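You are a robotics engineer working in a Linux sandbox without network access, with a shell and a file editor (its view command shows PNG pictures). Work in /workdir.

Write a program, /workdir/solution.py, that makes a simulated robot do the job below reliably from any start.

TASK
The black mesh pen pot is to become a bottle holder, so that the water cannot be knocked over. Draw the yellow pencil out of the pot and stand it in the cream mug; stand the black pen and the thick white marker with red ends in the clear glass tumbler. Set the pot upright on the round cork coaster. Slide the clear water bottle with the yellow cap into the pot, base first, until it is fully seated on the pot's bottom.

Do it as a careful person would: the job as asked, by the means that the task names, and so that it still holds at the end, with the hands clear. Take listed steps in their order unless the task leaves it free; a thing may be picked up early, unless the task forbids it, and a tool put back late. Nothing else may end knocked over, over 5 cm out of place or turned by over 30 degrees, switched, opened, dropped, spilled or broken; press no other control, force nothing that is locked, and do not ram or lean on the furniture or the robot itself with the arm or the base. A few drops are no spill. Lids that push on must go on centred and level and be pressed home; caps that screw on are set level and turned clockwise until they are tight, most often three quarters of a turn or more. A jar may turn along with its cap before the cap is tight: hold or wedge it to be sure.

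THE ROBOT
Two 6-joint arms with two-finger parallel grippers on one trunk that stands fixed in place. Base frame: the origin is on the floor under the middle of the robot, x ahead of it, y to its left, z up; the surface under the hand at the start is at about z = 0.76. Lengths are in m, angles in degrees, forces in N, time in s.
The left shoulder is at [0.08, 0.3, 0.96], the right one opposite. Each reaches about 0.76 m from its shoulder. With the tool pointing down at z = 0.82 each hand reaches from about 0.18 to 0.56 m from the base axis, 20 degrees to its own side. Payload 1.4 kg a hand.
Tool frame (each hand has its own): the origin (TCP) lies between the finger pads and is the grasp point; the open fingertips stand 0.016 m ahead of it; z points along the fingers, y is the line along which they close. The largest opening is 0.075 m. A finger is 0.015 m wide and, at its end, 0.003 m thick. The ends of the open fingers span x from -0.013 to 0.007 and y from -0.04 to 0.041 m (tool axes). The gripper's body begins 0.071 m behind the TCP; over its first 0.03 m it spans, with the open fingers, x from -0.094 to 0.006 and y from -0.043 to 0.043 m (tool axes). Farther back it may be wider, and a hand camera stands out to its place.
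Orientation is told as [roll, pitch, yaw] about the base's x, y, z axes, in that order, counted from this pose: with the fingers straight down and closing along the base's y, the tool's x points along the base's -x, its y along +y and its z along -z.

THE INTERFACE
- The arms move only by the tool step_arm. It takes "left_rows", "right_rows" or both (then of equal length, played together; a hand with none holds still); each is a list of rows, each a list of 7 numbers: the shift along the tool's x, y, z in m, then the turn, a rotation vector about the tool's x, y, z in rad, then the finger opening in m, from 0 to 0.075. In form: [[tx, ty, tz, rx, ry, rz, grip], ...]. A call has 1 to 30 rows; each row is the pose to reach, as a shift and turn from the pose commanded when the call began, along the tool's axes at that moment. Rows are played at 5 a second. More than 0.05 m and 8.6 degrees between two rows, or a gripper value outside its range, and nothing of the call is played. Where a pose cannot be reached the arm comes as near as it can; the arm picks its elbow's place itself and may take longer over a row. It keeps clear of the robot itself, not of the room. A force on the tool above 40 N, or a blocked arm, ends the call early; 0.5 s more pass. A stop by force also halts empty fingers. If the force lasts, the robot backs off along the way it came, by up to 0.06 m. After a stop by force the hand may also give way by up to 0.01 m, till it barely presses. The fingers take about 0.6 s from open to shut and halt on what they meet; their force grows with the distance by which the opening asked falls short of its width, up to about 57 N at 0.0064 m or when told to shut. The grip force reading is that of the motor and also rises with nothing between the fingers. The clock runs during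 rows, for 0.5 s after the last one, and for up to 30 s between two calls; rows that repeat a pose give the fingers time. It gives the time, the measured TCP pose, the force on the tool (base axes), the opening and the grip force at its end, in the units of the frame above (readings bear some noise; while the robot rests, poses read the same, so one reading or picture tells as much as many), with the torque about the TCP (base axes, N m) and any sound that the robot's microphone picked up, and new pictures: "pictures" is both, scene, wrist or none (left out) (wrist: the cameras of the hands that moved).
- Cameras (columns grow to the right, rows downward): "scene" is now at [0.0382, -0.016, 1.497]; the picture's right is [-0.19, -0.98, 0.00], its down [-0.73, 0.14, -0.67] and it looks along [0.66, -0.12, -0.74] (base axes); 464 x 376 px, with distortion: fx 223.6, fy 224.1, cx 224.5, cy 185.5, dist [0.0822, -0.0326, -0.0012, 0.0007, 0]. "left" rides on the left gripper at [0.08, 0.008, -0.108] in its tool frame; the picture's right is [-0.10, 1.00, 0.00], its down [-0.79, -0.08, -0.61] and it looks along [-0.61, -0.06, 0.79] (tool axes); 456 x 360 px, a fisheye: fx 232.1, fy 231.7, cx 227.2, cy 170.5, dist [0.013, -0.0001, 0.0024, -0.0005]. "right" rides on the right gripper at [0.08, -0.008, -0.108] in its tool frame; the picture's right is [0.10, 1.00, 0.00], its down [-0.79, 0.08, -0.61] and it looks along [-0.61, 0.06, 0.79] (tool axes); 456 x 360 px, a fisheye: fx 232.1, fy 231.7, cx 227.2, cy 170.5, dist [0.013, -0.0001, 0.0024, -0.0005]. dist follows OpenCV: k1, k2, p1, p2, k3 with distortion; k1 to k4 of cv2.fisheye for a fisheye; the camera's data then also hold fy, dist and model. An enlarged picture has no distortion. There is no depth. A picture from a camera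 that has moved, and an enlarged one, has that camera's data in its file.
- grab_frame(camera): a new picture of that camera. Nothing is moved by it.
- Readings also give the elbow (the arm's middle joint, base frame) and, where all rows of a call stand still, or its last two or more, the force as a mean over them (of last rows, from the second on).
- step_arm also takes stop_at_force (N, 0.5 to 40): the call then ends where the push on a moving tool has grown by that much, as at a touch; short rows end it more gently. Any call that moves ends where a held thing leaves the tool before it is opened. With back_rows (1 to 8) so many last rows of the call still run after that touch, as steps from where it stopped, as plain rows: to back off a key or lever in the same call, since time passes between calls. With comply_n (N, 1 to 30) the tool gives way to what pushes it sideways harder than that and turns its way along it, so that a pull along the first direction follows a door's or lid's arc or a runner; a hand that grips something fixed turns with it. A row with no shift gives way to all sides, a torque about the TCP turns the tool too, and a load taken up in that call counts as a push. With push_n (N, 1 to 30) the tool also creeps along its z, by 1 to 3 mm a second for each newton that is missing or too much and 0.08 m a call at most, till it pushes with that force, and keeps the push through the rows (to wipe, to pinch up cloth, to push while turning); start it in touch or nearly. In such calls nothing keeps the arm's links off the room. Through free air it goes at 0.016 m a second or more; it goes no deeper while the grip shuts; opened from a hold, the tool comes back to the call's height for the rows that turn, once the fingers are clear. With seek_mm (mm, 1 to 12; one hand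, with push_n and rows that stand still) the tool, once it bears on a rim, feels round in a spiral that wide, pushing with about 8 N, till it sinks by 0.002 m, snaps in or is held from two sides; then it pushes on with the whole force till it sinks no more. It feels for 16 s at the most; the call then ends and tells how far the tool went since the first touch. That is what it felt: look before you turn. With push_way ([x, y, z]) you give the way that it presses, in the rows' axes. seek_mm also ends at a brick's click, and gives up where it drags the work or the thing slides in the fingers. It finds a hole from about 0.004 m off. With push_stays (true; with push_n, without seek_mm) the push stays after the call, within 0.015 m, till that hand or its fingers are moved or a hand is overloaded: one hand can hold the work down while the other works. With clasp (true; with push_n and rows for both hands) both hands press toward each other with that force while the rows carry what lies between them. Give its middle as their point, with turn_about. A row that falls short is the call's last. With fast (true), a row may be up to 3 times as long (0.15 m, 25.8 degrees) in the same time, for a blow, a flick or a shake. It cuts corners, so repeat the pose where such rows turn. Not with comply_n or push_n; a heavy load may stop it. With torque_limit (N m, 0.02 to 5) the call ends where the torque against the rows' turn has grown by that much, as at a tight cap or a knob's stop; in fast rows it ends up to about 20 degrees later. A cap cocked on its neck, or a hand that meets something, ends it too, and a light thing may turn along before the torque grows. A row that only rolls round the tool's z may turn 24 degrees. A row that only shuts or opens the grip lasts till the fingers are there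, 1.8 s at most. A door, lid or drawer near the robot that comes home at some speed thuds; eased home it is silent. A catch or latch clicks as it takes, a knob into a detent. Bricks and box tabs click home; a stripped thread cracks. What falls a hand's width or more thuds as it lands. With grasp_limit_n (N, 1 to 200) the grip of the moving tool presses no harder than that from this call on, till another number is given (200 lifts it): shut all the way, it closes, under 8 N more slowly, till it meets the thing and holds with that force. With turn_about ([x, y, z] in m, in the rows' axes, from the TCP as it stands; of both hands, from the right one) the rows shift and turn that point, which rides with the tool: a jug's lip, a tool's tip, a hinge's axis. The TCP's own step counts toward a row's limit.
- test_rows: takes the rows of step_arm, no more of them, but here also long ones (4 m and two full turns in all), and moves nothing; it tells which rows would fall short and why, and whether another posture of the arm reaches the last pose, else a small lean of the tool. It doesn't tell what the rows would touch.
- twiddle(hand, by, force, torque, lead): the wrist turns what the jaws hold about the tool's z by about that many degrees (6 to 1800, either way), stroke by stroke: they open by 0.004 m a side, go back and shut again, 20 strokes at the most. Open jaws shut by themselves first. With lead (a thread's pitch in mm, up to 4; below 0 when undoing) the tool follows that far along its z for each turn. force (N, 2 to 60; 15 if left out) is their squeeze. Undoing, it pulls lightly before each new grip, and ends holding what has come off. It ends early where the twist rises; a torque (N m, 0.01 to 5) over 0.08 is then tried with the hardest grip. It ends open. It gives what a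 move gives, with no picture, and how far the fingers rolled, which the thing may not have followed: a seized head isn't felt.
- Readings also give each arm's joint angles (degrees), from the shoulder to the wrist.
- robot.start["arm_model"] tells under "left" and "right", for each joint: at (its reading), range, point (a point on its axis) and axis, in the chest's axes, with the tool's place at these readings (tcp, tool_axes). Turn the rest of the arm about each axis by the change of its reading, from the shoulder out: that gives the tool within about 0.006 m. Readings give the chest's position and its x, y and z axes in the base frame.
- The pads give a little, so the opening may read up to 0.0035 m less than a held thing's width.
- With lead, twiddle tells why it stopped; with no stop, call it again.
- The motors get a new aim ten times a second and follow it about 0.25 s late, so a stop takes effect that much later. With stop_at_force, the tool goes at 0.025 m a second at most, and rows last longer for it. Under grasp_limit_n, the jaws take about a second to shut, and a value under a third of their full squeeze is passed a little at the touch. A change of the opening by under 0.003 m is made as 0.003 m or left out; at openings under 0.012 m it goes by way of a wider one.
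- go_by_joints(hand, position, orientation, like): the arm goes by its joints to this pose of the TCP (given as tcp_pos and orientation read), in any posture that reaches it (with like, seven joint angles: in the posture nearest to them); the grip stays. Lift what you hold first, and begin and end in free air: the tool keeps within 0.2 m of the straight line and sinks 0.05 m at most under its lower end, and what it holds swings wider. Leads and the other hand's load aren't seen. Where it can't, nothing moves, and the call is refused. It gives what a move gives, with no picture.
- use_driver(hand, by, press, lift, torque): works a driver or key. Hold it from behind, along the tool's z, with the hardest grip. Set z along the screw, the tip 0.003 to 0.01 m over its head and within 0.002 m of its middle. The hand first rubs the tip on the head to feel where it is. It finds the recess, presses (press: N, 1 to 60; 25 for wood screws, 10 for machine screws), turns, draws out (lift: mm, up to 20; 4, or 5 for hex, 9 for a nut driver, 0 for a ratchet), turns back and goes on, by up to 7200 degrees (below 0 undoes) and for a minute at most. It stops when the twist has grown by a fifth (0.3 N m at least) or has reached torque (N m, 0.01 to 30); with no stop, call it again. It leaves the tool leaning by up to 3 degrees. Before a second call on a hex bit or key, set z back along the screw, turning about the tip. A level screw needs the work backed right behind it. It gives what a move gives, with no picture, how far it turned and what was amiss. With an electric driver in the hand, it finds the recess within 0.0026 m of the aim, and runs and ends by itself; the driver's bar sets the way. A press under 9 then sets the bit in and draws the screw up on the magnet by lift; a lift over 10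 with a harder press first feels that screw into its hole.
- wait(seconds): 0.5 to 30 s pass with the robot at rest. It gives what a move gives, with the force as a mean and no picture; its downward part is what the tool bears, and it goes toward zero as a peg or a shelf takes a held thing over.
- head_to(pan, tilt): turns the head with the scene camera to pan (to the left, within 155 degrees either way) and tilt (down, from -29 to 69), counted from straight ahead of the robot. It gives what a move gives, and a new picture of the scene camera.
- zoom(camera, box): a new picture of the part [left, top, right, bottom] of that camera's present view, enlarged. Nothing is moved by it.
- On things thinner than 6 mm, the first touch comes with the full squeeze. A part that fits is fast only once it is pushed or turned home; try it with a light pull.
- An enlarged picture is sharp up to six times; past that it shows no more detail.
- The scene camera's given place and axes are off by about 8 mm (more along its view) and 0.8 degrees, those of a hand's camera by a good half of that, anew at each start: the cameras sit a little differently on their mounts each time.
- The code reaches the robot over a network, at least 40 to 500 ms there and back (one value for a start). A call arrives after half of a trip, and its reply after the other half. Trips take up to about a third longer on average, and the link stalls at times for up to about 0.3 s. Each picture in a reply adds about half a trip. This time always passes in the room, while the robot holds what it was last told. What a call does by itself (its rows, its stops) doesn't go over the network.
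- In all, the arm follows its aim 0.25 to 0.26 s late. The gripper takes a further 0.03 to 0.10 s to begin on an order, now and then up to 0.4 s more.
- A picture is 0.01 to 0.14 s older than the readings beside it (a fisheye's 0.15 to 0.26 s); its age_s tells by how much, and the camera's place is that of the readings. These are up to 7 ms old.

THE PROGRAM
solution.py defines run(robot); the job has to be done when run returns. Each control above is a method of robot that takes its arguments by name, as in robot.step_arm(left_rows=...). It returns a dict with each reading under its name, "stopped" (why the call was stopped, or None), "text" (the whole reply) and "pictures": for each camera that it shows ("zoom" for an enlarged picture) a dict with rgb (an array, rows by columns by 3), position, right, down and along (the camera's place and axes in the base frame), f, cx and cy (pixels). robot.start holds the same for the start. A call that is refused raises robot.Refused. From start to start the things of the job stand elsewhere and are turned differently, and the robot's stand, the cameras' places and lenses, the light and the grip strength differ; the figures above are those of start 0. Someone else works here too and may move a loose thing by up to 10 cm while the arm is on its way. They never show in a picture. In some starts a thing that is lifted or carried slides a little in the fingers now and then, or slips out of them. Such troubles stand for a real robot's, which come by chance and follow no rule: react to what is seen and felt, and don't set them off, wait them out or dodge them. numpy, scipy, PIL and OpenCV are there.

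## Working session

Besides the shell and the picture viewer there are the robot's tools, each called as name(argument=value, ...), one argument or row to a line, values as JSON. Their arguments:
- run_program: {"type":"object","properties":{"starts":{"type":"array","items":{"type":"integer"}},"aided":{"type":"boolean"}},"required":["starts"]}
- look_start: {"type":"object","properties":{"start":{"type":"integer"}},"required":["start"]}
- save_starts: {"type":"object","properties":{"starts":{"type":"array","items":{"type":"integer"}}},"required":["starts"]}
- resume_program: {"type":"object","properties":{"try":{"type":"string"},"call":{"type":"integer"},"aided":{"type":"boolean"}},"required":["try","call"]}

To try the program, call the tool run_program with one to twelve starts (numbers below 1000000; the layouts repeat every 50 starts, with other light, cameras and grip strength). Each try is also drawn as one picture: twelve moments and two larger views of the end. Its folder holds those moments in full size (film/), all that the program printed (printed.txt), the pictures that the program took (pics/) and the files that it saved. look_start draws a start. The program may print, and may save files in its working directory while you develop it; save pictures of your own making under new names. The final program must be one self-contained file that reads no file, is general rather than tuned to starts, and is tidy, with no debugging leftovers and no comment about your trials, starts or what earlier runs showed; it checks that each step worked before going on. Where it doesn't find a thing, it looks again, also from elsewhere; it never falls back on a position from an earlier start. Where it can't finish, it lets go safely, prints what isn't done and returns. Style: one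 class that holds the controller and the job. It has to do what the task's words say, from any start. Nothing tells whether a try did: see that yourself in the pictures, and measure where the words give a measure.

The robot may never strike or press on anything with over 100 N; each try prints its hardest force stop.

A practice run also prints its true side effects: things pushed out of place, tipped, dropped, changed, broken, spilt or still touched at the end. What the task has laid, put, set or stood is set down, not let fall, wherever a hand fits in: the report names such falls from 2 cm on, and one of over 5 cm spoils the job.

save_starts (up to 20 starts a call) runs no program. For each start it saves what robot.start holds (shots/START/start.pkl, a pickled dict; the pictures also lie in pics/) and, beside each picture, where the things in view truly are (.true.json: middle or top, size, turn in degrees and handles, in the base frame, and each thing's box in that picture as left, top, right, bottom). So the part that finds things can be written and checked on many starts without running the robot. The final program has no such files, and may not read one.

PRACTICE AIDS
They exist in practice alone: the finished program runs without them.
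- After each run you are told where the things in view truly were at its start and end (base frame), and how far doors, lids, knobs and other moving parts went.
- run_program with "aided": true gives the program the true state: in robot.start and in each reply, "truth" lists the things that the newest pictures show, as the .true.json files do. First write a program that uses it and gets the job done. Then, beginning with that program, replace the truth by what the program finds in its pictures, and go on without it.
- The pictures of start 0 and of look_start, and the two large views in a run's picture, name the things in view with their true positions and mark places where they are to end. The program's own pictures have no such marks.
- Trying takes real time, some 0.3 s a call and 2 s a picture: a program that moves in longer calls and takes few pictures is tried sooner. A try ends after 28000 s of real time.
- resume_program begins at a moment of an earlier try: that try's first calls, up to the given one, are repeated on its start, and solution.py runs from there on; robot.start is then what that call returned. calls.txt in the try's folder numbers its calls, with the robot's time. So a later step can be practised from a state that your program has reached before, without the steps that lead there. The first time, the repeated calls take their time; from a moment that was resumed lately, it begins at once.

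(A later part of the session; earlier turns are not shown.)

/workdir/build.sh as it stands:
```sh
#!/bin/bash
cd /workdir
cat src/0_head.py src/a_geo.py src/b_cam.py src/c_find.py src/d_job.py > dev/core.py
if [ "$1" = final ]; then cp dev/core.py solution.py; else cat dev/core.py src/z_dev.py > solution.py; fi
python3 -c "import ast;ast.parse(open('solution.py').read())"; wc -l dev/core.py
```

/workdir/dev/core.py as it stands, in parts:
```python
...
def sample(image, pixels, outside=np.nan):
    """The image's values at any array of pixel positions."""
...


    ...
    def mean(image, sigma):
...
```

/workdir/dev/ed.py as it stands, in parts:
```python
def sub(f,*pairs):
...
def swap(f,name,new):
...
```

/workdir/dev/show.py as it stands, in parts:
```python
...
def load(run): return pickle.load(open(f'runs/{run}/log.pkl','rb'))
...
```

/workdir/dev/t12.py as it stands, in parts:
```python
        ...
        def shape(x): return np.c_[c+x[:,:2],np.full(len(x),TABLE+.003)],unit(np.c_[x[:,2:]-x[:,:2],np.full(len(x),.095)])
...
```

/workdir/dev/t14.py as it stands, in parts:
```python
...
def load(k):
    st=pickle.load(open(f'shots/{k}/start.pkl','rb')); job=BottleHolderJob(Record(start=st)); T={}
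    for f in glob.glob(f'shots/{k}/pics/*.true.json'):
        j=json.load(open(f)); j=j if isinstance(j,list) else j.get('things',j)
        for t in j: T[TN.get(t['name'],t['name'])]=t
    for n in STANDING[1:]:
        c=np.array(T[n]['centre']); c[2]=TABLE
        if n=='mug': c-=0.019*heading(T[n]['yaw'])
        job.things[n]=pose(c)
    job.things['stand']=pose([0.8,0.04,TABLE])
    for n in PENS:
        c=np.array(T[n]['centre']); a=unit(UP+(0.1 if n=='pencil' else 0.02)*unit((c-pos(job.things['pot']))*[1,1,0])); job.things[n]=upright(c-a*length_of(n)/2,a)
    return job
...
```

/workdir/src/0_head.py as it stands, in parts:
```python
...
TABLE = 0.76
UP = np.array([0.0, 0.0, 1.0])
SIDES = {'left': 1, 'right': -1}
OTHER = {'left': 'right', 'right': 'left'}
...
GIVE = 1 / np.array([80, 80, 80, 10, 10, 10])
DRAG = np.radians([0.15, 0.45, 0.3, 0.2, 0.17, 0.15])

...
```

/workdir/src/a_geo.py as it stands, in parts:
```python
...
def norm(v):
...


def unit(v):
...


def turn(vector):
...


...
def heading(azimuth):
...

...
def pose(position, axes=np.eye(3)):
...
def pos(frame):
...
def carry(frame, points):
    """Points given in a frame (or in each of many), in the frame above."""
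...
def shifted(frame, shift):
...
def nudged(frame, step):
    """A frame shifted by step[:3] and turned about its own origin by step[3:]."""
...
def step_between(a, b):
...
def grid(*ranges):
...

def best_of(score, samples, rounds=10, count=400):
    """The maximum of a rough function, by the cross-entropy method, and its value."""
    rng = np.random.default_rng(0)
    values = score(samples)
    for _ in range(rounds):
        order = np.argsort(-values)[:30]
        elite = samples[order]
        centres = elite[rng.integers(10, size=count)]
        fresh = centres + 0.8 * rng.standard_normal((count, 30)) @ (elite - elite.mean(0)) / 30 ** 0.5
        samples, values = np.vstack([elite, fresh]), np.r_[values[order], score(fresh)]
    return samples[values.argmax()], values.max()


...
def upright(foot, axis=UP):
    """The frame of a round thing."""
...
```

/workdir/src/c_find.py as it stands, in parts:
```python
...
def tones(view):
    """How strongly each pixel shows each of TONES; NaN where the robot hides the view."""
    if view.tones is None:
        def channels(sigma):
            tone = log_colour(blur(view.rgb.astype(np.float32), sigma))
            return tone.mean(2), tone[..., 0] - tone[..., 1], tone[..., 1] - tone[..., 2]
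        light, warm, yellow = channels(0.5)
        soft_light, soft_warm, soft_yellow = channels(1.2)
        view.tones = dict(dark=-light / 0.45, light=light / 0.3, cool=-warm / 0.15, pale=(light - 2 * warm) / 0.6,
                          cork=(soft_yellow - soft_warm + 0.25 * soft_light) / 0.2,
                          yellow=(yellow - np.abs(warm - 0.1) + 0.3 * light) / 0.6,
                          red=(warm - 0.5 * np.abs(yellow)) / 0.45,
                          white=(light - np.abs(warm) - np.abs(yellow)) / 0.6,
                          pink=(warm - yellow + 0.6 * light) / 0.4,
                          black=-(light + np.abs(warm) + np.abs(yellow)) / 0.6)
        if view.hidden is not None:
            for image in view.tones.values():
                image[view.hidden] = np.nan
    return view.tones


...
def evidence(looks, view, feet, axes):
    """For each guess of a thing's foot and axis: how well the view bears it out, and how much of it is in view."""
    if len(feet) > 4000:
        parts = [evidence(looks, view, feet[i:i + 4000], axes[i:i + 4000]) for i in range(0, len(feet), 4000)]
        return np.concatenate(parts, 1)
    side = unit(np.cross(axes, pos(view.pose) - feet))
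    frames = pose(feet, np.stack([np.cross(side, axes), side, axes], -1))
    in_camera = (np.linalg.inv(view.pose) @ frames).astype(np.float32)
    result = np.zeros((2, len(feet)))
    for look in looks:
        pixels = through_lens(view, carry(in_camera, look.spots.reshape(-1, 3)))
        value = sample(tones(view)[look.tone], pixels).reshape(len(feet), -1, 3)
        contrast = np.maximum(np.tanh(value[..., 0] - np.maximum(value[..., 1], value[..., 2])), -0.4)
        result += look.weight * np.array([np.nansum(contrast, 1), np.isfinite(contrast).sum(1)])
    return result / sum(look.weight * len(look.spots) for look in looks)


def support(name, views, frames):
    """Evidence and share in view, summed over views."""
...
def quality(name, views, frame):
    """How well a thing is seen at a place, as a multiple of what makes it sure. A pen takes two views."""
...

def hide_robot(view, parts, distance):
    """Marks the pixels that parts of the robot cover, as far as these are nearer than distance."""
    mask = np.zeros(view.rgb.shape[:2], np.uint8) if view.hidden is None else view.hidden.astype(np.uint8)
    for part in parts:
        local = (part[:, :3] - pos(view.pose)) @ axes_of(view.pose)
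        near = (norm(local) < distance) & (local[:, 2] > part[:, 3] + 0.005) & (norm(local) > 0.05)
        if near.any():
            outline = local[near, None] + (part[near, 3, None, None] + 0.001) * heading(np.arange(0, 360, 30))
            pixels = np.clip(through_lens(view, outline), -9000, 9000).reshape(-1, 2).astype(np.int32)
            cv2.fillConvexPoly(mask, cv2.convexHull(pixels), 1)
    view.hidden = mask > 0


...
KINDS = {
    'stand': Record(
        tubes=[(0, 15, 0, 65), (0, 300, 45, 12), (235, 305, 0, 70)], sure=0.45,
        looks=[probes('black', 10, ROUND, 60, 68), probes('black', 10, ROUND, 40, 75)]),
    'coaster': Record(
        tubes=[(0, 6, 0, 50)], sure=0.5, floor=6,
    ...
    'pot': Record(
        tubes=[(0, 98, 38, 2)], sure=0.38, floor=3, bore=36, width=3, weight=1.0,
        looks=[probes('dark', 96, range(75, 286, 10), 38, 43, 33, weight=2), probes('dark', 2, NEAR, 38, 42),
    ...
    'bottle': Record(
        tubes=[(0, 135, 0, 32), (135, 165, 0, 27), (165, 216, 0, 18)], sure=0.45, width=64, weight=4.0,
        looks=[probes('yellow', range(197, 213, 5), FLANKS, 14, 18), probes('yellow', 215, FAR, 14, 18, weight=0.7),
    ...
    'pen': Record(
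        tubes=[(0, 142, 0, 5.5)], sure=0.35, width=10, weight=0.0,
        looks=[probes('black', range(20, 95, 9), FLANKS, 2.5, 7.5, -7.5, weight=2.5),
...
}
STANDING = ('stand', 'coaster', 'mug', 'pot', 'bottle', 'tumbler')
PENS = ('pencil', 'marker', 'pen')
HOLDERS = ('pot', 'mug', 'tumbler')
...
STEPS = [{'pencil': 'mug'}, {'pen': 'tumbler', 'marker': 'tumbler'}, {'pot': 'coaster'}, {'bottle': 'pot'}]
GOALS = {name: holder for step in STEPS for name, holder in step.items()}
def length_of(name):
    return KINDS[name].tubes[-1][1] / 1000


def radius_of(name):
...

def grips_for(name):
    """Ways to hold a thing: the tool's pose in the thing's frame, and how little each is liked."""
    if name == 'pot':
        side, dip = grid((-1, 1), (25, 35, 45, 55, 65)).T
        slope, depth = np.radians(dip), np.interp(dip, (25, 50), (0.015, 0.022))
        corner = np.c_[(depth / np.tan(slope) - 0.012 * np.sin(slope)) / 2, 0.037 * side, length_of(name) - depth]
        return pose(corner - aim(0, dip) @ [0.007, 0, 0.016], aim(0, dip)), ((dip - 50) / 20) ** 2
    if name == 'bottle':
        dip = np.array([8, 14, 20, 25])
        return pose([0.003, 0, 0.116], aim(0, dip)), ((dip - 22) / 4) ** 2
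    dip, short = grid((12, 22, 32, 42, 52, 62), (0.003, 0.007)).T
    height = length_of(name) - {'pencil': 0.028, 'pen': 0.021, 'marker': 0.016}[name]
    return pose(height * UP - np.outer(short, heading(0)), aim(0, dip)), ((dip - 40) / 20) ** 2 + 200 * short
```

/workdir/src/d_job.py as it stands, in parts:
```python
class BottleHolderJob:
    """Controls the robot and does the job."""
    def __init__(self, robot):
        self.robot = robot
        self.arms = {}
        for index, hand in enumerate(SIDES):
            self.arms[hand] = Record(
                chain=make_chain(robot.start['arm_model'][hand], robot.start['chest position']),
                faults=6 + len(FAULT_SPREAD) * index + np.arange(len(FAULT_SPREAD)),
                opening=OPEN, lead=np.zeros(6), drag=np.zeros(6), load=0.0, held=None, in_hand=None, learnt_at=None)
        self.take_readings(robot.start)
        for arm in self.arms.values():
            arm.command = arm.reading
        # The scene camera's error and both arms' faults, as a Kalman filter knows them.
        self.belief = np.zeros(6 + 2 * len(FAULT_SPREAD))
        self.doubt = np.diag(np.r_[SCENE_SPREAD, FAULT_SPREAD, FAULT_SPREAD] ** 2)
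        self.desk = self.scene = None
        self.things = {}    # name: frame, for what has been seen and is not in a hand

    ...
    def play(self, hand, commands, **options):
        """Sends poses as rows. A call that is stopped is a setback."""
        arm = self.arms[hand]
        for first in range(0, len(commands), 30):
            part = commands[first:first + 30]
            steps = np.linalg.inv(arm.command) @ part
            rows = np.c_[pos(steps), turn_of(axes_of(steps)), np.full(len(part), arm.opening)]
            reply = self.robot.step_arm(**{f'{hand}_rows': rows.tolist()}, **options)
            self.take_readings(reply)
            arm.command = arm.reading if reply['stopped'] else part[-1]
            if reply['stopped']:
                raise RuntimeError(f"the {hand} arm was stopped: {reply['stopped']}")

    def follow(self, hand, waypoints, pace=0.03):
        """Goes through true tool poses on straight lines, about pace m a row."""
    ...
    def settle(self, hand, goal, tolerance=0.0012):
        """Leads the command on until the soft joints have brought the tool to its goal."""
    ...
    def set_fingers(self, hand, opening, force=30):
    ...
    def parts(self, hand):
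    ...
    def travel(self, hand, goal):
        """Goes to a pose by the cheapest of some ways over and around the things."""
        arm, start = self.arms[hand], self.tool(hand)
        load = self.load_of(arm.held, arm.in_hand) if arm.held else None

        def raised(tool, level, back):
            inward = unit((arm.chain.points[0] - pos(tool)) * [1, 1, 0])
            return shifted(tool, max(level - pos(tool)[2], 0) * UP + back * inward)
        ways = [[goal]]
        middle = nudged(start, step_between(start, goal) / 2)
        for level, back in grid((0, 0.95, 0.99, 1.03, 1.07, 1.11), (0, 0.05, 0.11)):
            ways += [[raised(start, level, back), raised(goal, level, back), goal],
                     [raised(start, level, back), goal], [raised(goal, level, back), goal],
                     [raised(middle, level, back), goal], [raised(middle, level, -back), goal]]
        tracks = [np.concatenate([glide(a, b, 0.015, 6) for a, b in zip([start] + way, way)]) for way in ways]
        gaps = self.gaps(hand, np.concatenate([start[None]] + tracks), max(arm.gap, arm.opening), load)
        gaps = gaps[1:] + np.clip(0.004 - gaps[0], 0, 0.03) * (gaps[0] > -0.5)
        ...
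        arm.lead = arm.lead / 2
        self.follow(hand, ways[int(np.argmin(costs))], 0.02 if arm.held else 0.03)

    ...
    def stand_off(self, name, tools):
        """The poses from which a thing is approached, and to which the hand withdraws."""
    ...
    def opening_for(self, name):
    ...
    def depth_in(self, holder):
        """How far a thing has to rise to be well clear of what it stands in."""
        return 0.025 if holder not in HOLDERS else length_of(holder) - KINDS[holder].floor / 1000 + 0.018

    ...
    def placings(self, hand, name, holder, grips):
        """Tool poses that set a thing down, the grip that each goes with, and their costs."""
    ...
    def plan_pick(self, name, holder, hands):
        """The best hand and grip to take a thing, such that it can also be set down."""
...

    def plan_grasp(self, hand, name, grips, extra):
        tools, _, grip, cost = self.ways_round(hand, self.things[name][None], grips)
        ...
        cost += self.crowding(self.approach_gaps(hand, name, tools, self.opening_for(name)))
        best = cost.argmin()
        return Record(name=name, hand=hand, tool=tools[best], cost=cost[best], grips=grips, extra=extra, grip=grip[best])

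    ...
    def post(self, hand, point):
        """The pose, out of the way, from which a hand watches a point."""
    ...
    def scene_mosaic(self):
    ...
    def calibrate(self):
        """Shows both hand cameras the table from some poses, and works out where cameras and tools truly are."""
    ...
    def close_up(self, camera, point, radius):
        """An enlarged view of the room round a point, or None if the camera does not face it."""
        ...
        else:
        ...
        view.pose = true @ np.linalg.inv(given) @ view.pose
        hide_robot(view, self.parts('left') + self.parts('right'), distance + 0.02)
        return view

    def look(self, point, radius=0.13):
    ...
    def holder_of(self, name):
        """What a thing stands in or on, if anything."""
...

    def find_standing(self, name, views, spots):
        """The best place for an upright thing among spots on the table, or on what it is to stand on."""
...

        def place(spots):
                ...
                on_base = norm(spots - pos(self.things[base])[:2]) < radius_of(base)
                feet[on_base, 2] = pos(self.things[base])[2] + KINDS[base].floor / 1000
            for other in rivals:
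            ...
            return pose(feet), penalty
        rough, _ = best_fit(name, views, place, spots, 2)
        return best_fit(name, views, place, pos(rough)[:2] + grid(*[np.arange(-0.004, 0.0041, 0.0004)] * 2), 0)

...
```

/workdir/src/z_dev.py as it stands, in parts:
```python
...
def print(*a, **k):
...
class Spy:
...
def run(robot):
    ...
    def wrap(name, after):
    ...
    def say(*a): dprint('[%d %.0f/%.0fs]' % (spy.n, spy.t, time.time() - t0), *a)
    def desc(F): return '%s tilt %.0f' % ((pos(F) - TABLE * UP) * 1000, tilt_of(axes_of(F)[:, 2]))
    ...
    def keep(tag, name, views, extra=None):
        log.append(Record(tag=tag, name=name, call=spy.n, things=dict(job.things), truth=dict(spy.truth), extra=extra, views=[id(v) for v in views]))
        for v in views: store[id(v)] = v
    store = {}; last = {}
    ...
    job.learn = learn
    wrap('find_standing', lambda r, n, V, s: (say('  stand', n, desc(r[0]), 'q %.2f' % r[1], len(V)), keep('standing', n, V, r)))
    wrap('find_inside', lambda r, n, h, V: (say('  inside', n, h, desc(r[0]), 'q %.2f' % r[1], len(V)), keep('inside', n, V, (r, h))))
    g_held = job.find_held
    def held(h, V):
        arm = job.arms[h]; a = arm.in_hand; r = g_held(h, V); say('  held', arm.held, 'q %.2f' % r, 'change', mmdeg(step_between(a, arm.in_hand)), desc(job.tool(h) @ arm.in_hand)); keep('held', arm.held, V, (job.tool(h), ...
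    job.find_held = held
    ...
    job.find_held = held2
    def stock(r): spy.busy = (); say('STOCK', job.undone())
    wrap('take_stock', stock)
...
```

```bash
cd /workdir; python3 - <<'E'
import sys; sys.path.insert(0,'dev')
from ed import *
sub('0_head.py',"[0.15, 0.45, 0.3, 0.2, 0.17, 0.15]","[0.14, 0.42, 0.28, 0.18, 0.15, 0.14]")
swap('c_find.py','is_sure','''
def veiled(view, name, parts, distance):
    """A copy of a view for finding one thing, in which other things count as hiding what they cover."""
    copy = Record(**vars(view))
    hide(copy, parts, distance)
    copy.tones = {look.tone: np.where(copy.hidden, np.nan, tones(view)[look.tone]) for look in KINDS[name].looks}
    return copy
''')
sub('c_find.py',"def hide_robot(view","def hide(view","that parts of the robot cover,","that convex sets of spheres cover,",
"""        if view.hidden is not None:
            for image in view.tones.values():
                image[view.hidden] = np.nan
""","",
"each of TONES; NaN where the robot hides the view.","each tone that the things are told by.",
"sample(tones(view)[look.tone]","sample(view.tones[look.tone]",
"    return KINDS[name].tubes[-1][1] / 1000","    return max(tube[1] for tube in KINDS[name].tubes) / 1000",
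"STANDING = ('stand', 'coaster', 'mug', 'pot', 'bottle', 'tumbler')","STANDING = ('stand', 'bottle', 'mug', 'pot', 'coaster', 'tumbler')",
"width=3, weight=1.0","width=6, weight=1.3","width=64, weight=4.0","width=62, weight=4.5","sure=0.35, width=10,","sure=0.35, width=11,",
"def grips_for(",'''def floor_of(name):
    return KINDS[name].floor / 1000


def outline_of(name, frame):
    """Small spheres round both ends of a thing."""
    ring = radius_of(name) * heading(np.arange(0, 360, 30))
    return np.c_[carry(frame, np.vstack([ring, ring + length_of(name) * UP])), np.zeros(24)]


def grips_for(''')
swap('c_find.py','best_fit','''
def best_fit(name, views, place, guesses, rounds, unseen=0.0):
    """The best borne-out frame of a thing, and its quality.

    place turns guesses into frames and a penalty for each; unseen is the evidence credited to hidden parts.
    """
    def score(some):
        frames, penalty = place(some)
        found, seen = support(name, views, frames)
        return found - unseen * seen - penalty
    frames = place(best_of(score, guesses, rounds, 60 * guesses.shape[1])[0][None])[0]
    return Record(frame=frames[0], quality=quality(name, views, frames[0]))
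''')
s=open('src/d_job.py').read()
s=s.replace("hide_robot(","hide(").replace("KINDS[holder].floor / 1000","floor_of(holder)").replace("KINDS[base].floor / 1000","floor_of(base)")
s=s[:s.index("    def find_standing(")]+'''    def unblocked(self, name, views):
        """The views, less what the plainer things in front hide of this one."""
        order = PENS if name in PENS else STANDING[1:]
        blockers = [outline_of(other, self.things[other]) for other in order[:(*order, name).index(name)]
                    if other in self.things and other != 'coaster' and name != 'stand']
        place = pos(self.things[name]) if name in self.things else None
        return [veiled(view, name, [part for part in blockers if place is None or norm(
            (part[0, :3] - pos(view.pose))[:2]) < norm((place - pos(view.pose))[:2]) + 0.09], np.inf) for view in views]

    def find_standing(self, name, views, spots):
        """The best place for an upright thing among spots on the table, or on what it is to stand on."""
        base = GOALS.get(name)
        rivals = [other for other in STANDING[:STANDING.index(name)]
                  if other in self.things and name not in ('coaster', GOALS.get(other))]

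        def place(spots):
            feet, penalty = np.c_[spots, np.full(len(spots), TABLE)], np.zeros(len(spots))
            if base in self.things:
                on_base = norm(spots - pos(self.things[base])[:2]) < radius_of(base)
                feet[on_base, 2] = pos(self.things[base])[2] + floor_of(base)
            for other in rivals:
                apart = norm(spots - pos(self.things[other])[:2])
                penalty += 9 * (apart < radius_of(name) + radius_of(other) - 0.015)
            return pose(feet), penalty
        rough = best_fit(name, views, place, spots, 2)
        return best_fit(name, views, place, square(pos(rough.frame), 0.004, 0.0004), 0)

    def find_inside(self, name, holder, views):
        """The best place for a pen that stands in a holder."""
        floor = pos(self.things[holder]) + floor_of(holder) * UP
        depth, room = length_of(holder) - floor_of(holder), KINDS[holder].bore / 1000 - radius_of(name)

        def place(guesses):
            foot, rim = guesses[:, :3], np.c_[guesses[:, 3:], np.full(len(guesses), depth)]
            penalty = (100 * np.maximum(norm(foot[:, :2]) - room - 0.004, 0) + 0.05 * (foot[:, 2] / 0.002) ** 2
                       + 100 * np.maximum(norm(rim[:, :2]) - room - 0.003, 0))
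            return upright(floor + foot, unit(rim - foot)), penalty
        guesses = np.random.default_rng(0).uniform(-1, 1, (20000, 5)) * [room, room, 0.002, room, room] * 1.05
        return best_fit(name, views, place, guesses[place(guesses)[1] < 0.05], 10, 0.2)

    def find_held(self, hand, views):
        """Measures how a thing sits in the fingers, where it may have slid or swung."""
        arm, tool = self.arms[hand], self.tool(hand)
        spread = np.array([0.007, 0.0015, 0.007, 0.025, 0.1, 0.025])

        def place(steps):
            return (tool @ pose(steps[:, :3], turn(steps[:, 3:])) @ arm.in_hand,
                    0.03 * np.log1p((steps / spread) ** 2).sum(1))
        noise = np.random.default_rng(0).standard_normal((9000, 6)) * spread
        fit = best_fit(arm.held, [veiled(view, arm.held, [], 0) for view in views], place,
                       noise * np.repeat([0.3, 1, 2], 3000)[:, None], 14, 0.9 * KINDS[arm.held].sure)
        if fit.quality >= 0.8:
            arm.in_hand = np.linalg.inv(tool) @ fit.frame
        return fit.quality >= 0.8

    def update_standing(self, name, views, spots):
        """Finds an upright thing again; less evidence will do where it was last seen. Tells if it was found."""
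        views, before = self.unblocked(name, views), self.things.get(name)
        fit = self.find_standing(name, views, spots)
        if before is not None and norm(pos(fit.frame) - pos(before)) > 0.01:
            stay = self.find_standing(name, views, square(pos(before), 0.005, 0.0025))
            near = norm(pos(fit.frame) - pos(before)) < 0.03
            if fit.quality < max(1, stay.quality + (0 if near else 0.4)):
                fit = stay
        found = fit.quality >= (0.55 if before is not None and norm(pos(fit.frame) - pos(before)) < 0.012 else 1)
        if found:
            for other in PENS:
                if self.holder_of(other) == name:
                    self.things[other] = shifted(self.things[other], pos(fit.frame) - pos(before))
            self.things[name] = fit.frame
        return found

    def update_pen(self, name, views, holders):
        """Finds a pen again in one of some holders. Tells if it was found."""
        views, before = self.unblocked(name, views), self.holder_of(name)
        best = 1
        for holder in holders:
            fit = self.find_inside(name, holder, views)
            if fit.quality + 0.35 * (holder == before) > best:
                best, self.things[name] = fit.quality + 0.35 * (holder == before), fit.frame
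        return best > 1

    def take_stock(self):
        """With both hands out of the way, finds all things afresh."""
        middle = np.array([0.55, 0.05, 0.82])
        for hand in SIDES:
            self.travel(hand, self.post(hand, middle))
        scene = self.scene_mosaic()
        scene.pose = self.desk.view.pose
        hide(scene, self.parts('left') + self.parts('right'), 1.0)
        spots = grid(np.arange(0.28, 0.92, 0.0025), np.arange(-0.5, 0.55, 0.0025))
        for name in STANDING:
            if not self.update_standing(name, [scene], spots):
                self.things.pop(name, None)
        for name in ('pot', 'bottle'):
            if self.holder_of(name):
                self.update_standing(name, [scene], square(pos(self.things[name]), 0.015, 0.0025))
        holders = [holder for holder in HOLDERS if holder in self.things]
        middle = np.mean([pos(self.things[holder]) for holder in holders] or [middle], 0) + 0.09 * UP
        views = [scene] + [view for view in (self.close_up(hand, middle, 0.24) for hand in SIDES) if view]
        for name in PENS:
            if not self.update_pen(name, views, [holder for holder in ('pot', GOALS[name]) if holder in holders]):
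                self.things.pop(name, None)

    def check_round(self, name, height, radius=0.14):
        """Looks closely at a thing and updates all near it. Gives the views, and whether the thing was found."""
        holder = self.holder_of(name) if name in PENS else name
        point = pos(self.things[name]) + height * UP
        views, found = self.look(point, radius), {}
        for other in STANDING[1:]:
            if other in self.things and (other == holder or norm((pos(self.things[other]) - point)[:2]) < 0.16):
                found[other] = self.update_standing(other, views, square(pos(self.things[other]), 0.115, 0.0025))
        for other in PENS:
            if holder and self.holder_of(other) == holder:
                found[other] = self.update_pen(other, views, [holder])
        return views, found[name]

    # ------------------------------------------------------------ the job

    def line_up(self, plan):
        """Brings the open hand before a thing, following it if it was moved. Gives the plan that then holds."""
        name, hand = plan.name, plan.hand
        for _ in range(5):
            start = self.stand_off(name, plan.tool)
            self.travel(hand, start)
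            self.settle(hand, start, 0.003)
            if not (self.check_round(name, 0.1)[1] or self.check_round(name, 0.1, 0.26)[1]):
                raise RuntimeError(f'the {name} is not where it was')
            plan = self.plan_grasp(hand, name, plan.grips, plan.extra, plan.tool)
            if plan.cost > 1e3:
                raise RuntimeError(f'there is no room to take the {name}')
            change = step_between(start, self.stand_off(name, plan.tool))
            if norm(change[:3]) < 0.015 and norm(change[3:]) < 0.3:
                return plan
        raise RuntimeError(f'the {name} does not stay in place')

    def pick(self, plan):
        name, hand, arm = plan.name, plan.hand, self.arms[plan.hand]
        self.travel(OTHER[hand], self.post(OTHER[hand], pos(self.things[name]) + 0.08 * UP))
        self.set_fingers(hand, self.opening_for(name))
        plan = self.line_up(plan)
        start = self.stand_off(name, plan.tool)
        halfway = nudged(start, 0.4 * step_between(start, plan.tool))
        self.follow(hand, [start, halfway], 0.008)
        self.settle(hand, halfway, 0.0015)
        self.follow(hand, [plan.tool], 0.006)
        self.settle(hand, plan.tool, 0.002)
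        self.set_fingers(hand, 0.0, 40 if name == 'bottle' else 25)
        if not fits_gap(name, arm.gap):
            self.set_fingers(hand, self.opening_for(name))
            self.follow(hand, [start], 0.008)
            raise RuntimeError(f'the fingers missed the {name}')
        arm.source = self.holder_of(name)
        arm.origin = self.things.pop(name)
        arm.in_hand = np.linalg.inv(self.tool(hand)) @ arm.origin
        if name != 'pot':
            arm.in_hand[1, 3] -= (arm.in_hand @ [0, 0, pos(plan.grip)[2], 1])[1]
        arm.held, arm.load = name, KINDS[name].weight
        lifted = shifted(plan.tool, self.depth_in(arm.source) * UP)
        self.follow(hand, [lifted], 0.01)
        self.settle(hand, lifted, 0.004)

    def plan_place(self, hand, holder):
        arm = self.arms[hand]
        tools, _, cost = self.placings(hand, arm.held, holder, np.linalg.inv(arm.in_hand)[None])
        if len(cost):
            change = step_between(self.tool(hand), shifted(tools, self.depth_in(holder) * UP))
            cost += 3 * norm(change[:, 3:]) + 30 * norm(change[:, :3])
        if cost.min(initial=1e5) > 1e3:
            raise RuntimeError(f'there is no room to bring the {arm.held} to the {holder}')
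        return tools[cost.argmin()]

    def hover(self, hand, holder):
        """Lines the held thing up over its holder, following that if it was moved. Gives the pose to set it down."""
        name, rise, trusted = self.arms[hand].held, self.depth_in(holder) * UP, False
        goal = self.plan_place(hand, holder)
        for _ in range(6):
            above = shifted(goal, rise)
            self.travel(hand, above)
            self.settle(hand, above, 0.003)
            views, found = self.check_round(holder, 0.08 if name == 'pot' else 0.13)
            self.find_held(hand, views)
            if not (found or trusted):
                inward = unit((self.arms[hand].chain.points[0] - pos(above)) * [1, 1, 0])
                self.travel(hand, shifted(above, 0.09 * inward + 0.07 * (UP + [0, SIDES[hand], 0])))
                trusted = self.check_round(holder, 0.08, 0.24)[1]
                if not trusted:
                    raise RuntimeError(f'the {holder} is not where it was')
            if name not in self.undone()[0]:
                raise RuntimeError(f'the {next(iter(self.undone()[0]))} has left its place')
            goal = self.plan_place(hand, holder)
            change = step_between(self.tool(hand), shifted(goal, rise))
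            if norm(change[:3]) < 0.015 and norm(change[3:]) < 0.2:
                return goal
        raise RuntimeError(f'the {name} could not be lined up with the {holder}')

    def place(self, hand, holder):
        arm, name, rise = self.arms[hand], self.arms[hand].held, self.depth_in(holder) * UP
        self.travel(OTHER[hand], self.post(OTHER[hand], pos(self.things[holder]) + 0.14 * UP))
        for _ in range(3):
            goal = self.hover(hand, holder)
            entry, low = shifted(goal, rise - 0.012 * UP), shifted(goal, 0.012 * UP)
            self.follow(hand, [shifted(goal, rise), entry], 0.006)
            self.settle(hand, entry)
            self.follow(hand, [low], 0.007)
            self.settle(hand, low, 0.002)
            self.find_held(hand, self.check_round(holder, 0.07)[0])
            gap = pos(self.things[holder]) + floor_of(holder) * UP - pos(self.tool(hand) @ arm.in_hand)
            if norm(gap[:2]) < (0.03 if name in PENS else 0.012) and -0.04 < gap[2] < 0.005:
                self.set_down(hand, shifted(self.tool(hand), gap * [name == 'pot', name == 'pot', 1]))
                return
            self.follow(hand, [shifted(goal, rise)], 0.007)
        raise RuntimeError(f'the {name} does not go into its place')

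    def set_down(self, hand, goal):
        """Lowers the held thing till its support bears it, lets go and withdraws."""
        arm, name = self.arms[hand], self.arms[hand].held
        self.follow(hand, [shifted(goal, 0.006 * UP), shifted(goal, -0.002 * UP)], 0.003)
        if arm.load:
            arm.load = 0.0
            self.follow(hand, [goal], 0.003)
        self.things[name], arm.held = self.tool(hand) @ arm.in_hand, None
        self.set_fingers(hand, self.opening_for(name))
        self.follow(hand, [self.stand_off(name, self.tool(hand))], 0.008)

    def put_back(self, hand):
        """Returns the held thing to where it was taken from."""
        arm = self.arms[hand]
        goal = arm.origin @ np.linalg.inv(arm.in_hand)
        self.travel(hand, shifted(goal, self.depth_in(arm.source) * UP))
        self.follow(hand, [shifted(goal, 0.012 * UP)], 0.007)
        self.settle(hand, shifted(goal, 0.012 * UP), 0.002)
        self.set_down(hand, goal)

    def is_done(self, name, holder):
        if self.holder_of(name) != holder:
            return False
        return name in PENS or norm((pos(self.things[name]) - pos(self.things[holder]))[:2]) < 0.012

    def undone(self):
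        steps = [{name: holder for name, holder in step.items() if not self.is_done(name, holder)} for step in STEPS]
        return [step for step in steps if step]

    def do(self, step):
        missing = [name for name in (*step, *step.values()) if name not in self.things]
        if missing:
            raise RuntimeError(f'the {missing[0]} was not found')
        plans = [self.plan_pick(name, holder, SIDES) for name, holder in step.items()]
        plan = min(plans, key=lambda plan: plan.cost)
        if plan.cost > 1e3:
            raise RuntimeError(f'there is no way to move the {plan.name}')
        self.pick(plan)
        self.place(plan.hand, step[plan.name])

    def run(self):
        self.calibrate()
        setbacks = 0
        for _ in range(20):
            try:
                for hand, arm in self.arms.items():
                    if arm.held:
                        self.put_back(hand)
                self.take_stock()
                if not self.undone():
                    print('The job is done.')
                    return
                self.do(self.undone()[0])
            except (RuntimeError, self.robot.Refused) as setback:
                print(f'Setback: {setback}.')
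                setbacks += 1
                if setbacks > 2:
                    break


def run(robot):
    BottleHolderJob(robot).run()
'''
open('src/d_job.py','w').write(s)
sub('a_geo.py',"def best_of(",'''def square(middle, half, step):
    """Spots in a level square round a point."""
    return middle[:2] + grid(*[np.arange(-half, half + step / 2, step)] * 2)


def best_of(''')
sub('c_find.py',"def outline_of(",'''def fits_gap(name, gap):
    """Whether the fingers stand as far apart as they do on this thing."""
    return abs(1000 * gap - KINDS[name].width) < 4 + 0.07 * KINDS[name].width


def outline_of(''')
sub('d_job.py',"""            if reply['stopped']:
                raise RuntimeError(f"the {hand} arm was stopped: {reply['stopped']}")""",
"""            if arm.held and arm.gap < KINDS[arm.held].width / 2000:
                name, arm.held, arm.load = arm.held, None, 0.0
                raise RuntimeError(f'the {name} slipped out of the fingers')
            if reply['stopped']:
                raise RuntimeError(f"the {hand} arm was stopped: {reply['stopped']}")""",
"length_of(holder) - floor_of(holder) + 0.018","length_of(holder) - floor_of(holder) + 0.024",
"return 0.025 if holder","return 0.03 if holder",
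"def plan_grasp(self, hand, name, grips, extra):","def plan_grasp(self, hand, name, grips, extra, like=None):",
"""        best = cost.argmin()
""","""        if like is not None:
            cost += 10 * np.minimum(norm(step_between(like, tools)[:, 3:]), 1)
        best = cost.argmin()
""","grip=grip[best])","grip=grips[grip[best]])",
"0.02 if arm.held else 0.03)","(0.015 if arm.load > 2 else 0.02) if arm.held else 0.035)",
"held=None, in_hand=None,","held=None, in_hand=None, origin=None, source=None,")
s=open('src/z_dev.py').read()
a=s.index("    wrap('find_standing'"); b=s.index("    g_held =")
s=s[:a]+'''    wrap('find_standing', lambda r, n, V, s: (say('  stand', n, desc(r.frame), 'q %.2f' % r.quality, len(V), len(s)), keep('standing', n, V, (r.frame, r.quality))))
    wrap('find_inside', lambda r, n, h, V: (say('  inside', n, h, desc(r.frame), 'q %.2f' % r.quality, len(V)), keep('inside', n, V, ((r.frame, r.quality), h))))
    wrap('update_standing', lambda r, n, *a: r or say('  MISS', n))
    wrap('update_pen', lambda r, n, *a: r or say('  MISS', n))
    wrap('set_down', lambda r, h, g: say('SET DOWN'))
'''+s[b:]
s=s.replace("'q %.2f' % r, 'change'","'q %.2f' % quality(arm.held, [veiled(v, arm.held, [], 0) for v in V], job.tool(h) @ arm.in_hand), 'change'")
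s=s.replace("views=[id(v) for v in views]))\n        for v in views: store[id(v)] = v","views=[id(v.rgb) for v in views]))\n        for v in views: store.setdefault(id(v.rgb), Record(**{**vars(getattr(v, 'base', v)), 'tones': None}))")
s=s.replace("    def stock(r):","""    g_unb = job.unblocked
    def unb(n, V):
        W = g_unb(n, V)
        for v, w in zip(V, W): w.base = v
        return W
    job.unblocked = unb
    def stock(r):""")
open('src/z_dev.py','w').write(s)
E
./build.sh; cat > dev/t19.py <<'E'
# replay a stock-taking offline on logged views
from show import *
import time
L=load(sys.argv[1]); job=BottleHolderJob(Record(start=L['start']))
for c in map(int,sys.argv[2:]):
    E=[e for e in L['log'] if e.call==c]; V=[L['views'][i] for i in E[0].views]
    if not job.things: job.things=dict(E[0].things)
    t0=time.time()
    if E[0].tag=='standing':
        spots = grid(np.arange(0.28, 0.92, 0.0025), np.arange(-0.5, 0.55, 0.0025))
        for n in STANDING:
            ok=job.update_standing(n,V,spots); print(c,n,ok,n in job.things and (pos(job.things[n])*1000,round(quality(n,job.unblocked(n,V),job.things[n]),2)),'%.1f'%(time.time()-t0))
    else:
        for n in PENS:
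            ok=job.update_pen(n,V,['pot',GOALS[n]]); print(c,n,ok,job.holder_of(n),round(quality(n,job.unblocked(n,V),job.things[n]),2),'%.1f'%(time.time()-t0))
E
python3 dev/t19.py 011_start1 174 178 220 224; sed -i 's/for n in STANDING\[1:\]/for n in STANDING[1:]/' dev/t14.py; python3 dev/t14.py 0 1
```

```text
1326 dev/core.py
174 stand True (array([805.3 ,  90.58, 760.  ]), np.float64(1.76)) 0.7
174 bottle True (array([ 589.04, -175.48,  760.  ]), np.float64(1.83)) 1.3
174 mug True (array([465. , 327.9, 760. ]), np.float64(1.73)) 1.8
174 pot True (array([465. ,  82.5, 760. ]), np.float64(1.53)) 2.4
174 coaster True (array([609.6, -22.5, 760. ]), np.float64(1.6)) 2.9
174 tumbler True (array([660. , 133.3, 760. ]), np.float64(2.55)) 3.3
178 pencil True mug 2.07 0.4
178 marker True tumbler 2.19 0.9
178 pen True tumbler 1.41 1.3
220 stand True (array([805.3 ,  90.48, 760.  ]), np.float64(1.77)) 0.6
220 bottle True (array([ 588.31, -175.27,  760.  ]), np.float64(1.84)) 1.2
220 mug True (array([465. , 327.9, 760. ]), np.float64(1.73)) 1.7
start 0
  pencil right [1.0] [0.425 0.023 0.906] az 26 dip 37 -> [0.478 0.153 0.915] az 31 dip 38 3.2s
  marker right [6.8, 6.8] [0.469 0.044 0.882] az 64 dip 22 -> [0.616 0.157 0.895] az 55 dip 13 4.2s
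  pen left [13.3] [0.459 0.027 0.885] az -40 dip 33 -> [0.656 0.201 0.898] az -13 dip 37 2.2s
  pot right [0.5] [0.477 0.024 0.854] az 40 dip 45 -> [ 0.647 -0.069  0.86 ] az 8 dip 45 0.4s
  bottle right [10.0] [ 0.527 -0.266  0.876] az 8 dip 20 -> [ 0.645 -0.031  0.885] az 24 dip 20 0.3s
start 1
  pencil left [0.9] [0.494 0.102 0.907] az -20 dip 45 -> [0.462 0.293 0.915] az 0 dip 43 3.0s
  marker right [10.2, 3.9] [0.449 0.087 0.882] az 48 dip 22 -> [0.657 0.103 0.895] az 42 dip 16 3.8s
  pen left [13.2] [0.462 0.11  0.885] az -25 dip 41 -> [0.656 0.163 0.898] az -8 dip 41 2.0s
  pot right [0.5] [0.49  0.051 0.854] az 40 dip 45 -> [ 0.614 -0.061  0.86 ] az 8 dip 45 0.5s
  bottle left [10.0] [ 0.588 -0.178  0.876] az -40 dip 20 -> [ 0.612 -0.025  0.885] az -24 dip 20 0.3sTraceback (most recent call last):
  File "/workdir/dev/t19.py", line 12, in <module>
    ok=job.update_standing(n,V,spots); print(c,n,ok,n in job.things and (pos(job.things[n])*1000,round(quality(n,job.unblocked(n,V),job.things[n]),2)),'%.1f'%(time.time()-t0))
  File "/workdir/dev/core.py", line 1111, in update_standing
    stay = self.find_standing(name, views, square(pos(before), 0.005, 0.0025))
  File "/workdir/dev/core.py", line 1075, in find_standing
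    rough = best_fit(name, views, place, spots, 2)
  File "/workdir/dev/core.py", line 592, in best_fit
    frames = place(best_of(score, guesses, rounds, 60 * guesses.shape[1])[0][None])[0]
                   ~~~~~~~^^^^^^^^^^^^^^^^^^^^^^^^^^^^^^^^^^^^^^^^^^^^^^^
  File "/workdir/dev/core.py", line 151, in best_of
    fresh = centres + 0.8 * rng.standard_normal((count, 30)) @ (elite - elite.mean(0)) / 30 ** 0.5
                      ~~~~~~~~~~~~~~~~~~~~~~~~~~~~~~~~~~~~~~~^~~~~~~~~~~~~~~~~~~~~~~~~
ValueError: matmul: Input operand 1 has a mismatch in its core dimension 0, with gufunc signature (n?,k),(k,m?)->(n?,m?) (size 25 is different from 30)
```

```bash
cd /workdir; sed -i 's/square(pos(before), 0.005, 0.0025)/square(pos(before), 0.006, 0.002)/' src/d_job.py; ./build.sh; python3 dev/t19.py 011_start1 174 178 220 224 | tail -9; python3 dev/t19.py 011_start2 226 230 302| tail -6
```

```text
1326 dev/core.py
220 stand True (array([805.3 ,  90.48, 760.  ]), np.float64(1.77)) 0.6
220 bottle True (array([ 588.31, -175.27,  760.  ]), np.float64(1.84)) 1.3
220 mug True (array([465. , 327.9, 760. ]), np.float64(1.73)) 1.8
220 pot True (array([609.1, -20.4, 766. ]), np.float64(1.8)) 2.4
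220 coaster True (array([607.66, -21.94, 760.  ]), np.float64(1.47)) 2.9
220 tumbler True (array([660. , 133.3, 760. ]), np.float64(2.54)) 3.3
224 pencil True mug 2.37 0.4
224 marker True tumbler 2.2 0.9
224 pen True tumbler 1.62 1.3
226 pot True (array([ 628.71, -123.3 ,  760.  ]), np.float64(1.65)) 2.5
226 coaster True (array([ 612.1, -122.5,  760. ]), np.float64(1.53)) 3.0
226 tumbler True (array([681.2, 105.8, 760. ]), np.float64(1.96)) 3.4
230 pencil True mug 2.0 0.4
230 marker True tumbler 2.12 0.9
230 pen True tumbler 1.81 1.3Traceback (most recent call last):
  File "/workdir/dev/t19.py", line 6, in <module>
    E=[e for e in L['log'] if e.call==c]; V=[L['views'][i] for i in E[0].views]
                                                                    ~^^^
IndexError: list index out of range
```

run_program(
  starts=[2],
  aided=true,
)

```text
start 2: the program ran to its end; ended at 290 s after 213 calls; force stops 0; side effects: none; picture: runs/013_start2/film.png
truly, at the start (base frame, m): pencil middle [0.495, 0.101, 0.849], turned -34.0 degrees; mug middle [0.656, 0.307, 0.807], turned 62.0 degrees; marker pen middle [0.518, 0.067, 0.831], turned -168.0 degrees; tumbler middle [0.686, 0.099, 0.806], turned 23.0 degrees; pen middle [0.495, 0.072, 0.835], turned 21.0 degrees; pen pot middle [0.521, 0.083, 0.809], turned 86.0 degrees; coaster middle [0.617, -0.129, 0.763], turned 51.0 degrees; water bottle middle [0.484, -0.292, 0.866], turned -125.0 degrees; lid middle [0.484, -0.292, 0.97], turned -126.0 degrees; control key middle [0.467, -0.589, 0.785], slid to -0.0 (shut 0.0, open 0.004); shift key middle [0.487, -0.595, 0.787], slid to -0.0 (shut 0.0, open 0.004); caps lock key middle [0.505, -0.586, 0.788], slid to -0.0 (shut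 0.0, open 0.004); tab key middle [0.523, -0.58, 0.79], slid to -0.0 (shut 0.0, open 0.004); meta key middle [0.472, -0.612, 0.785], slid to -0.0 (shut 0.0, open 0.004); backtick key middle [0.54, -0.571, 0.792], slid to -0.0 (shut 0.0, open 0.004); escape key middle [0.564, -0.566, 0.795], slid to -0.0 (shut 0.0, open 0.004)
truly, at the end (base frame, m): pencil middle [0.624, 0.271, 0.851], turned 35.0 degrees; mug middle [0.656, 0.307, 0.807], turned 62.0 degrees; marker pen middle [0.67, 0.079, 0.839], turned 44.0 degrees; tumbler middle [0.686, 0.099, 0.806], turned 23.0 degrees; pen middle [0.524, 0.079, 0.823], turned 168.0 degrees; pen pot middle [0.521, 0.083, 0.809], turned 85.0 degrees; coaster middle [0.617, -0.129, 0.763], turned 51.0 degrees; water bottle middle [0.484, -0.292, 0.866], turned -125.0 degrees; lid middle [0.484, -0.292, 0.97], turned -126.0 degrees; headphone stand middle [0.86, 0.04, 0.901], turned -90.0 degrees; notebook middle [0.86, 0.28, 0.766], turned -84.0 degrees; control key middle [0.467, -0.589, 0.785], slid to -0.0 (shut 0.0, open 0.004); memory stick middle [0.9, -0.102, 0.764], turned -103.0 degrees; escape key middle [0.564, -0.566, 0.795], slid to -0.0 (shut 0.0, open 0.004)
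truly, parts that move: control key slides from 0 (shut) to 4 (open) mm: -0 at the start, -0 to -0 on the way, -0 at the end; shift key slides from 0 (shut) to 4 (open) mm: -0 at the start, -0 to -0 on the way, -0 at the end; caps lock key slides from 0 (shut) to 4 (open) mm: -0 at the start, -0 to -0 on the way, -0 at the end; tab key slides from 0 (shut) to 4 (open) mm: -0 at the start, -0 to -0 on the way, -0 at the end; meta key slides from 0 (shut) to 4 (open) mm: -0 at the start, -0 to -0 on the way, -0 at the end; backtick key slides from 0 (shut) to 4 (open) mm: -0 at the start, -0 to -0 on the way, -0 at the end; escape key slides from 0 (shut) to 4 (open) mm: -0 at the start, -0 to -0 on the way, -0 at the end; one key slides from 0 (shut) to 4 (open) mm: -0 at the start, -0 to -0 on the way, -0 at the end
Setback: the fingers missed the pen.
Setback: the marker does not stay in place.
Setback: there is no room to take the pen.
```

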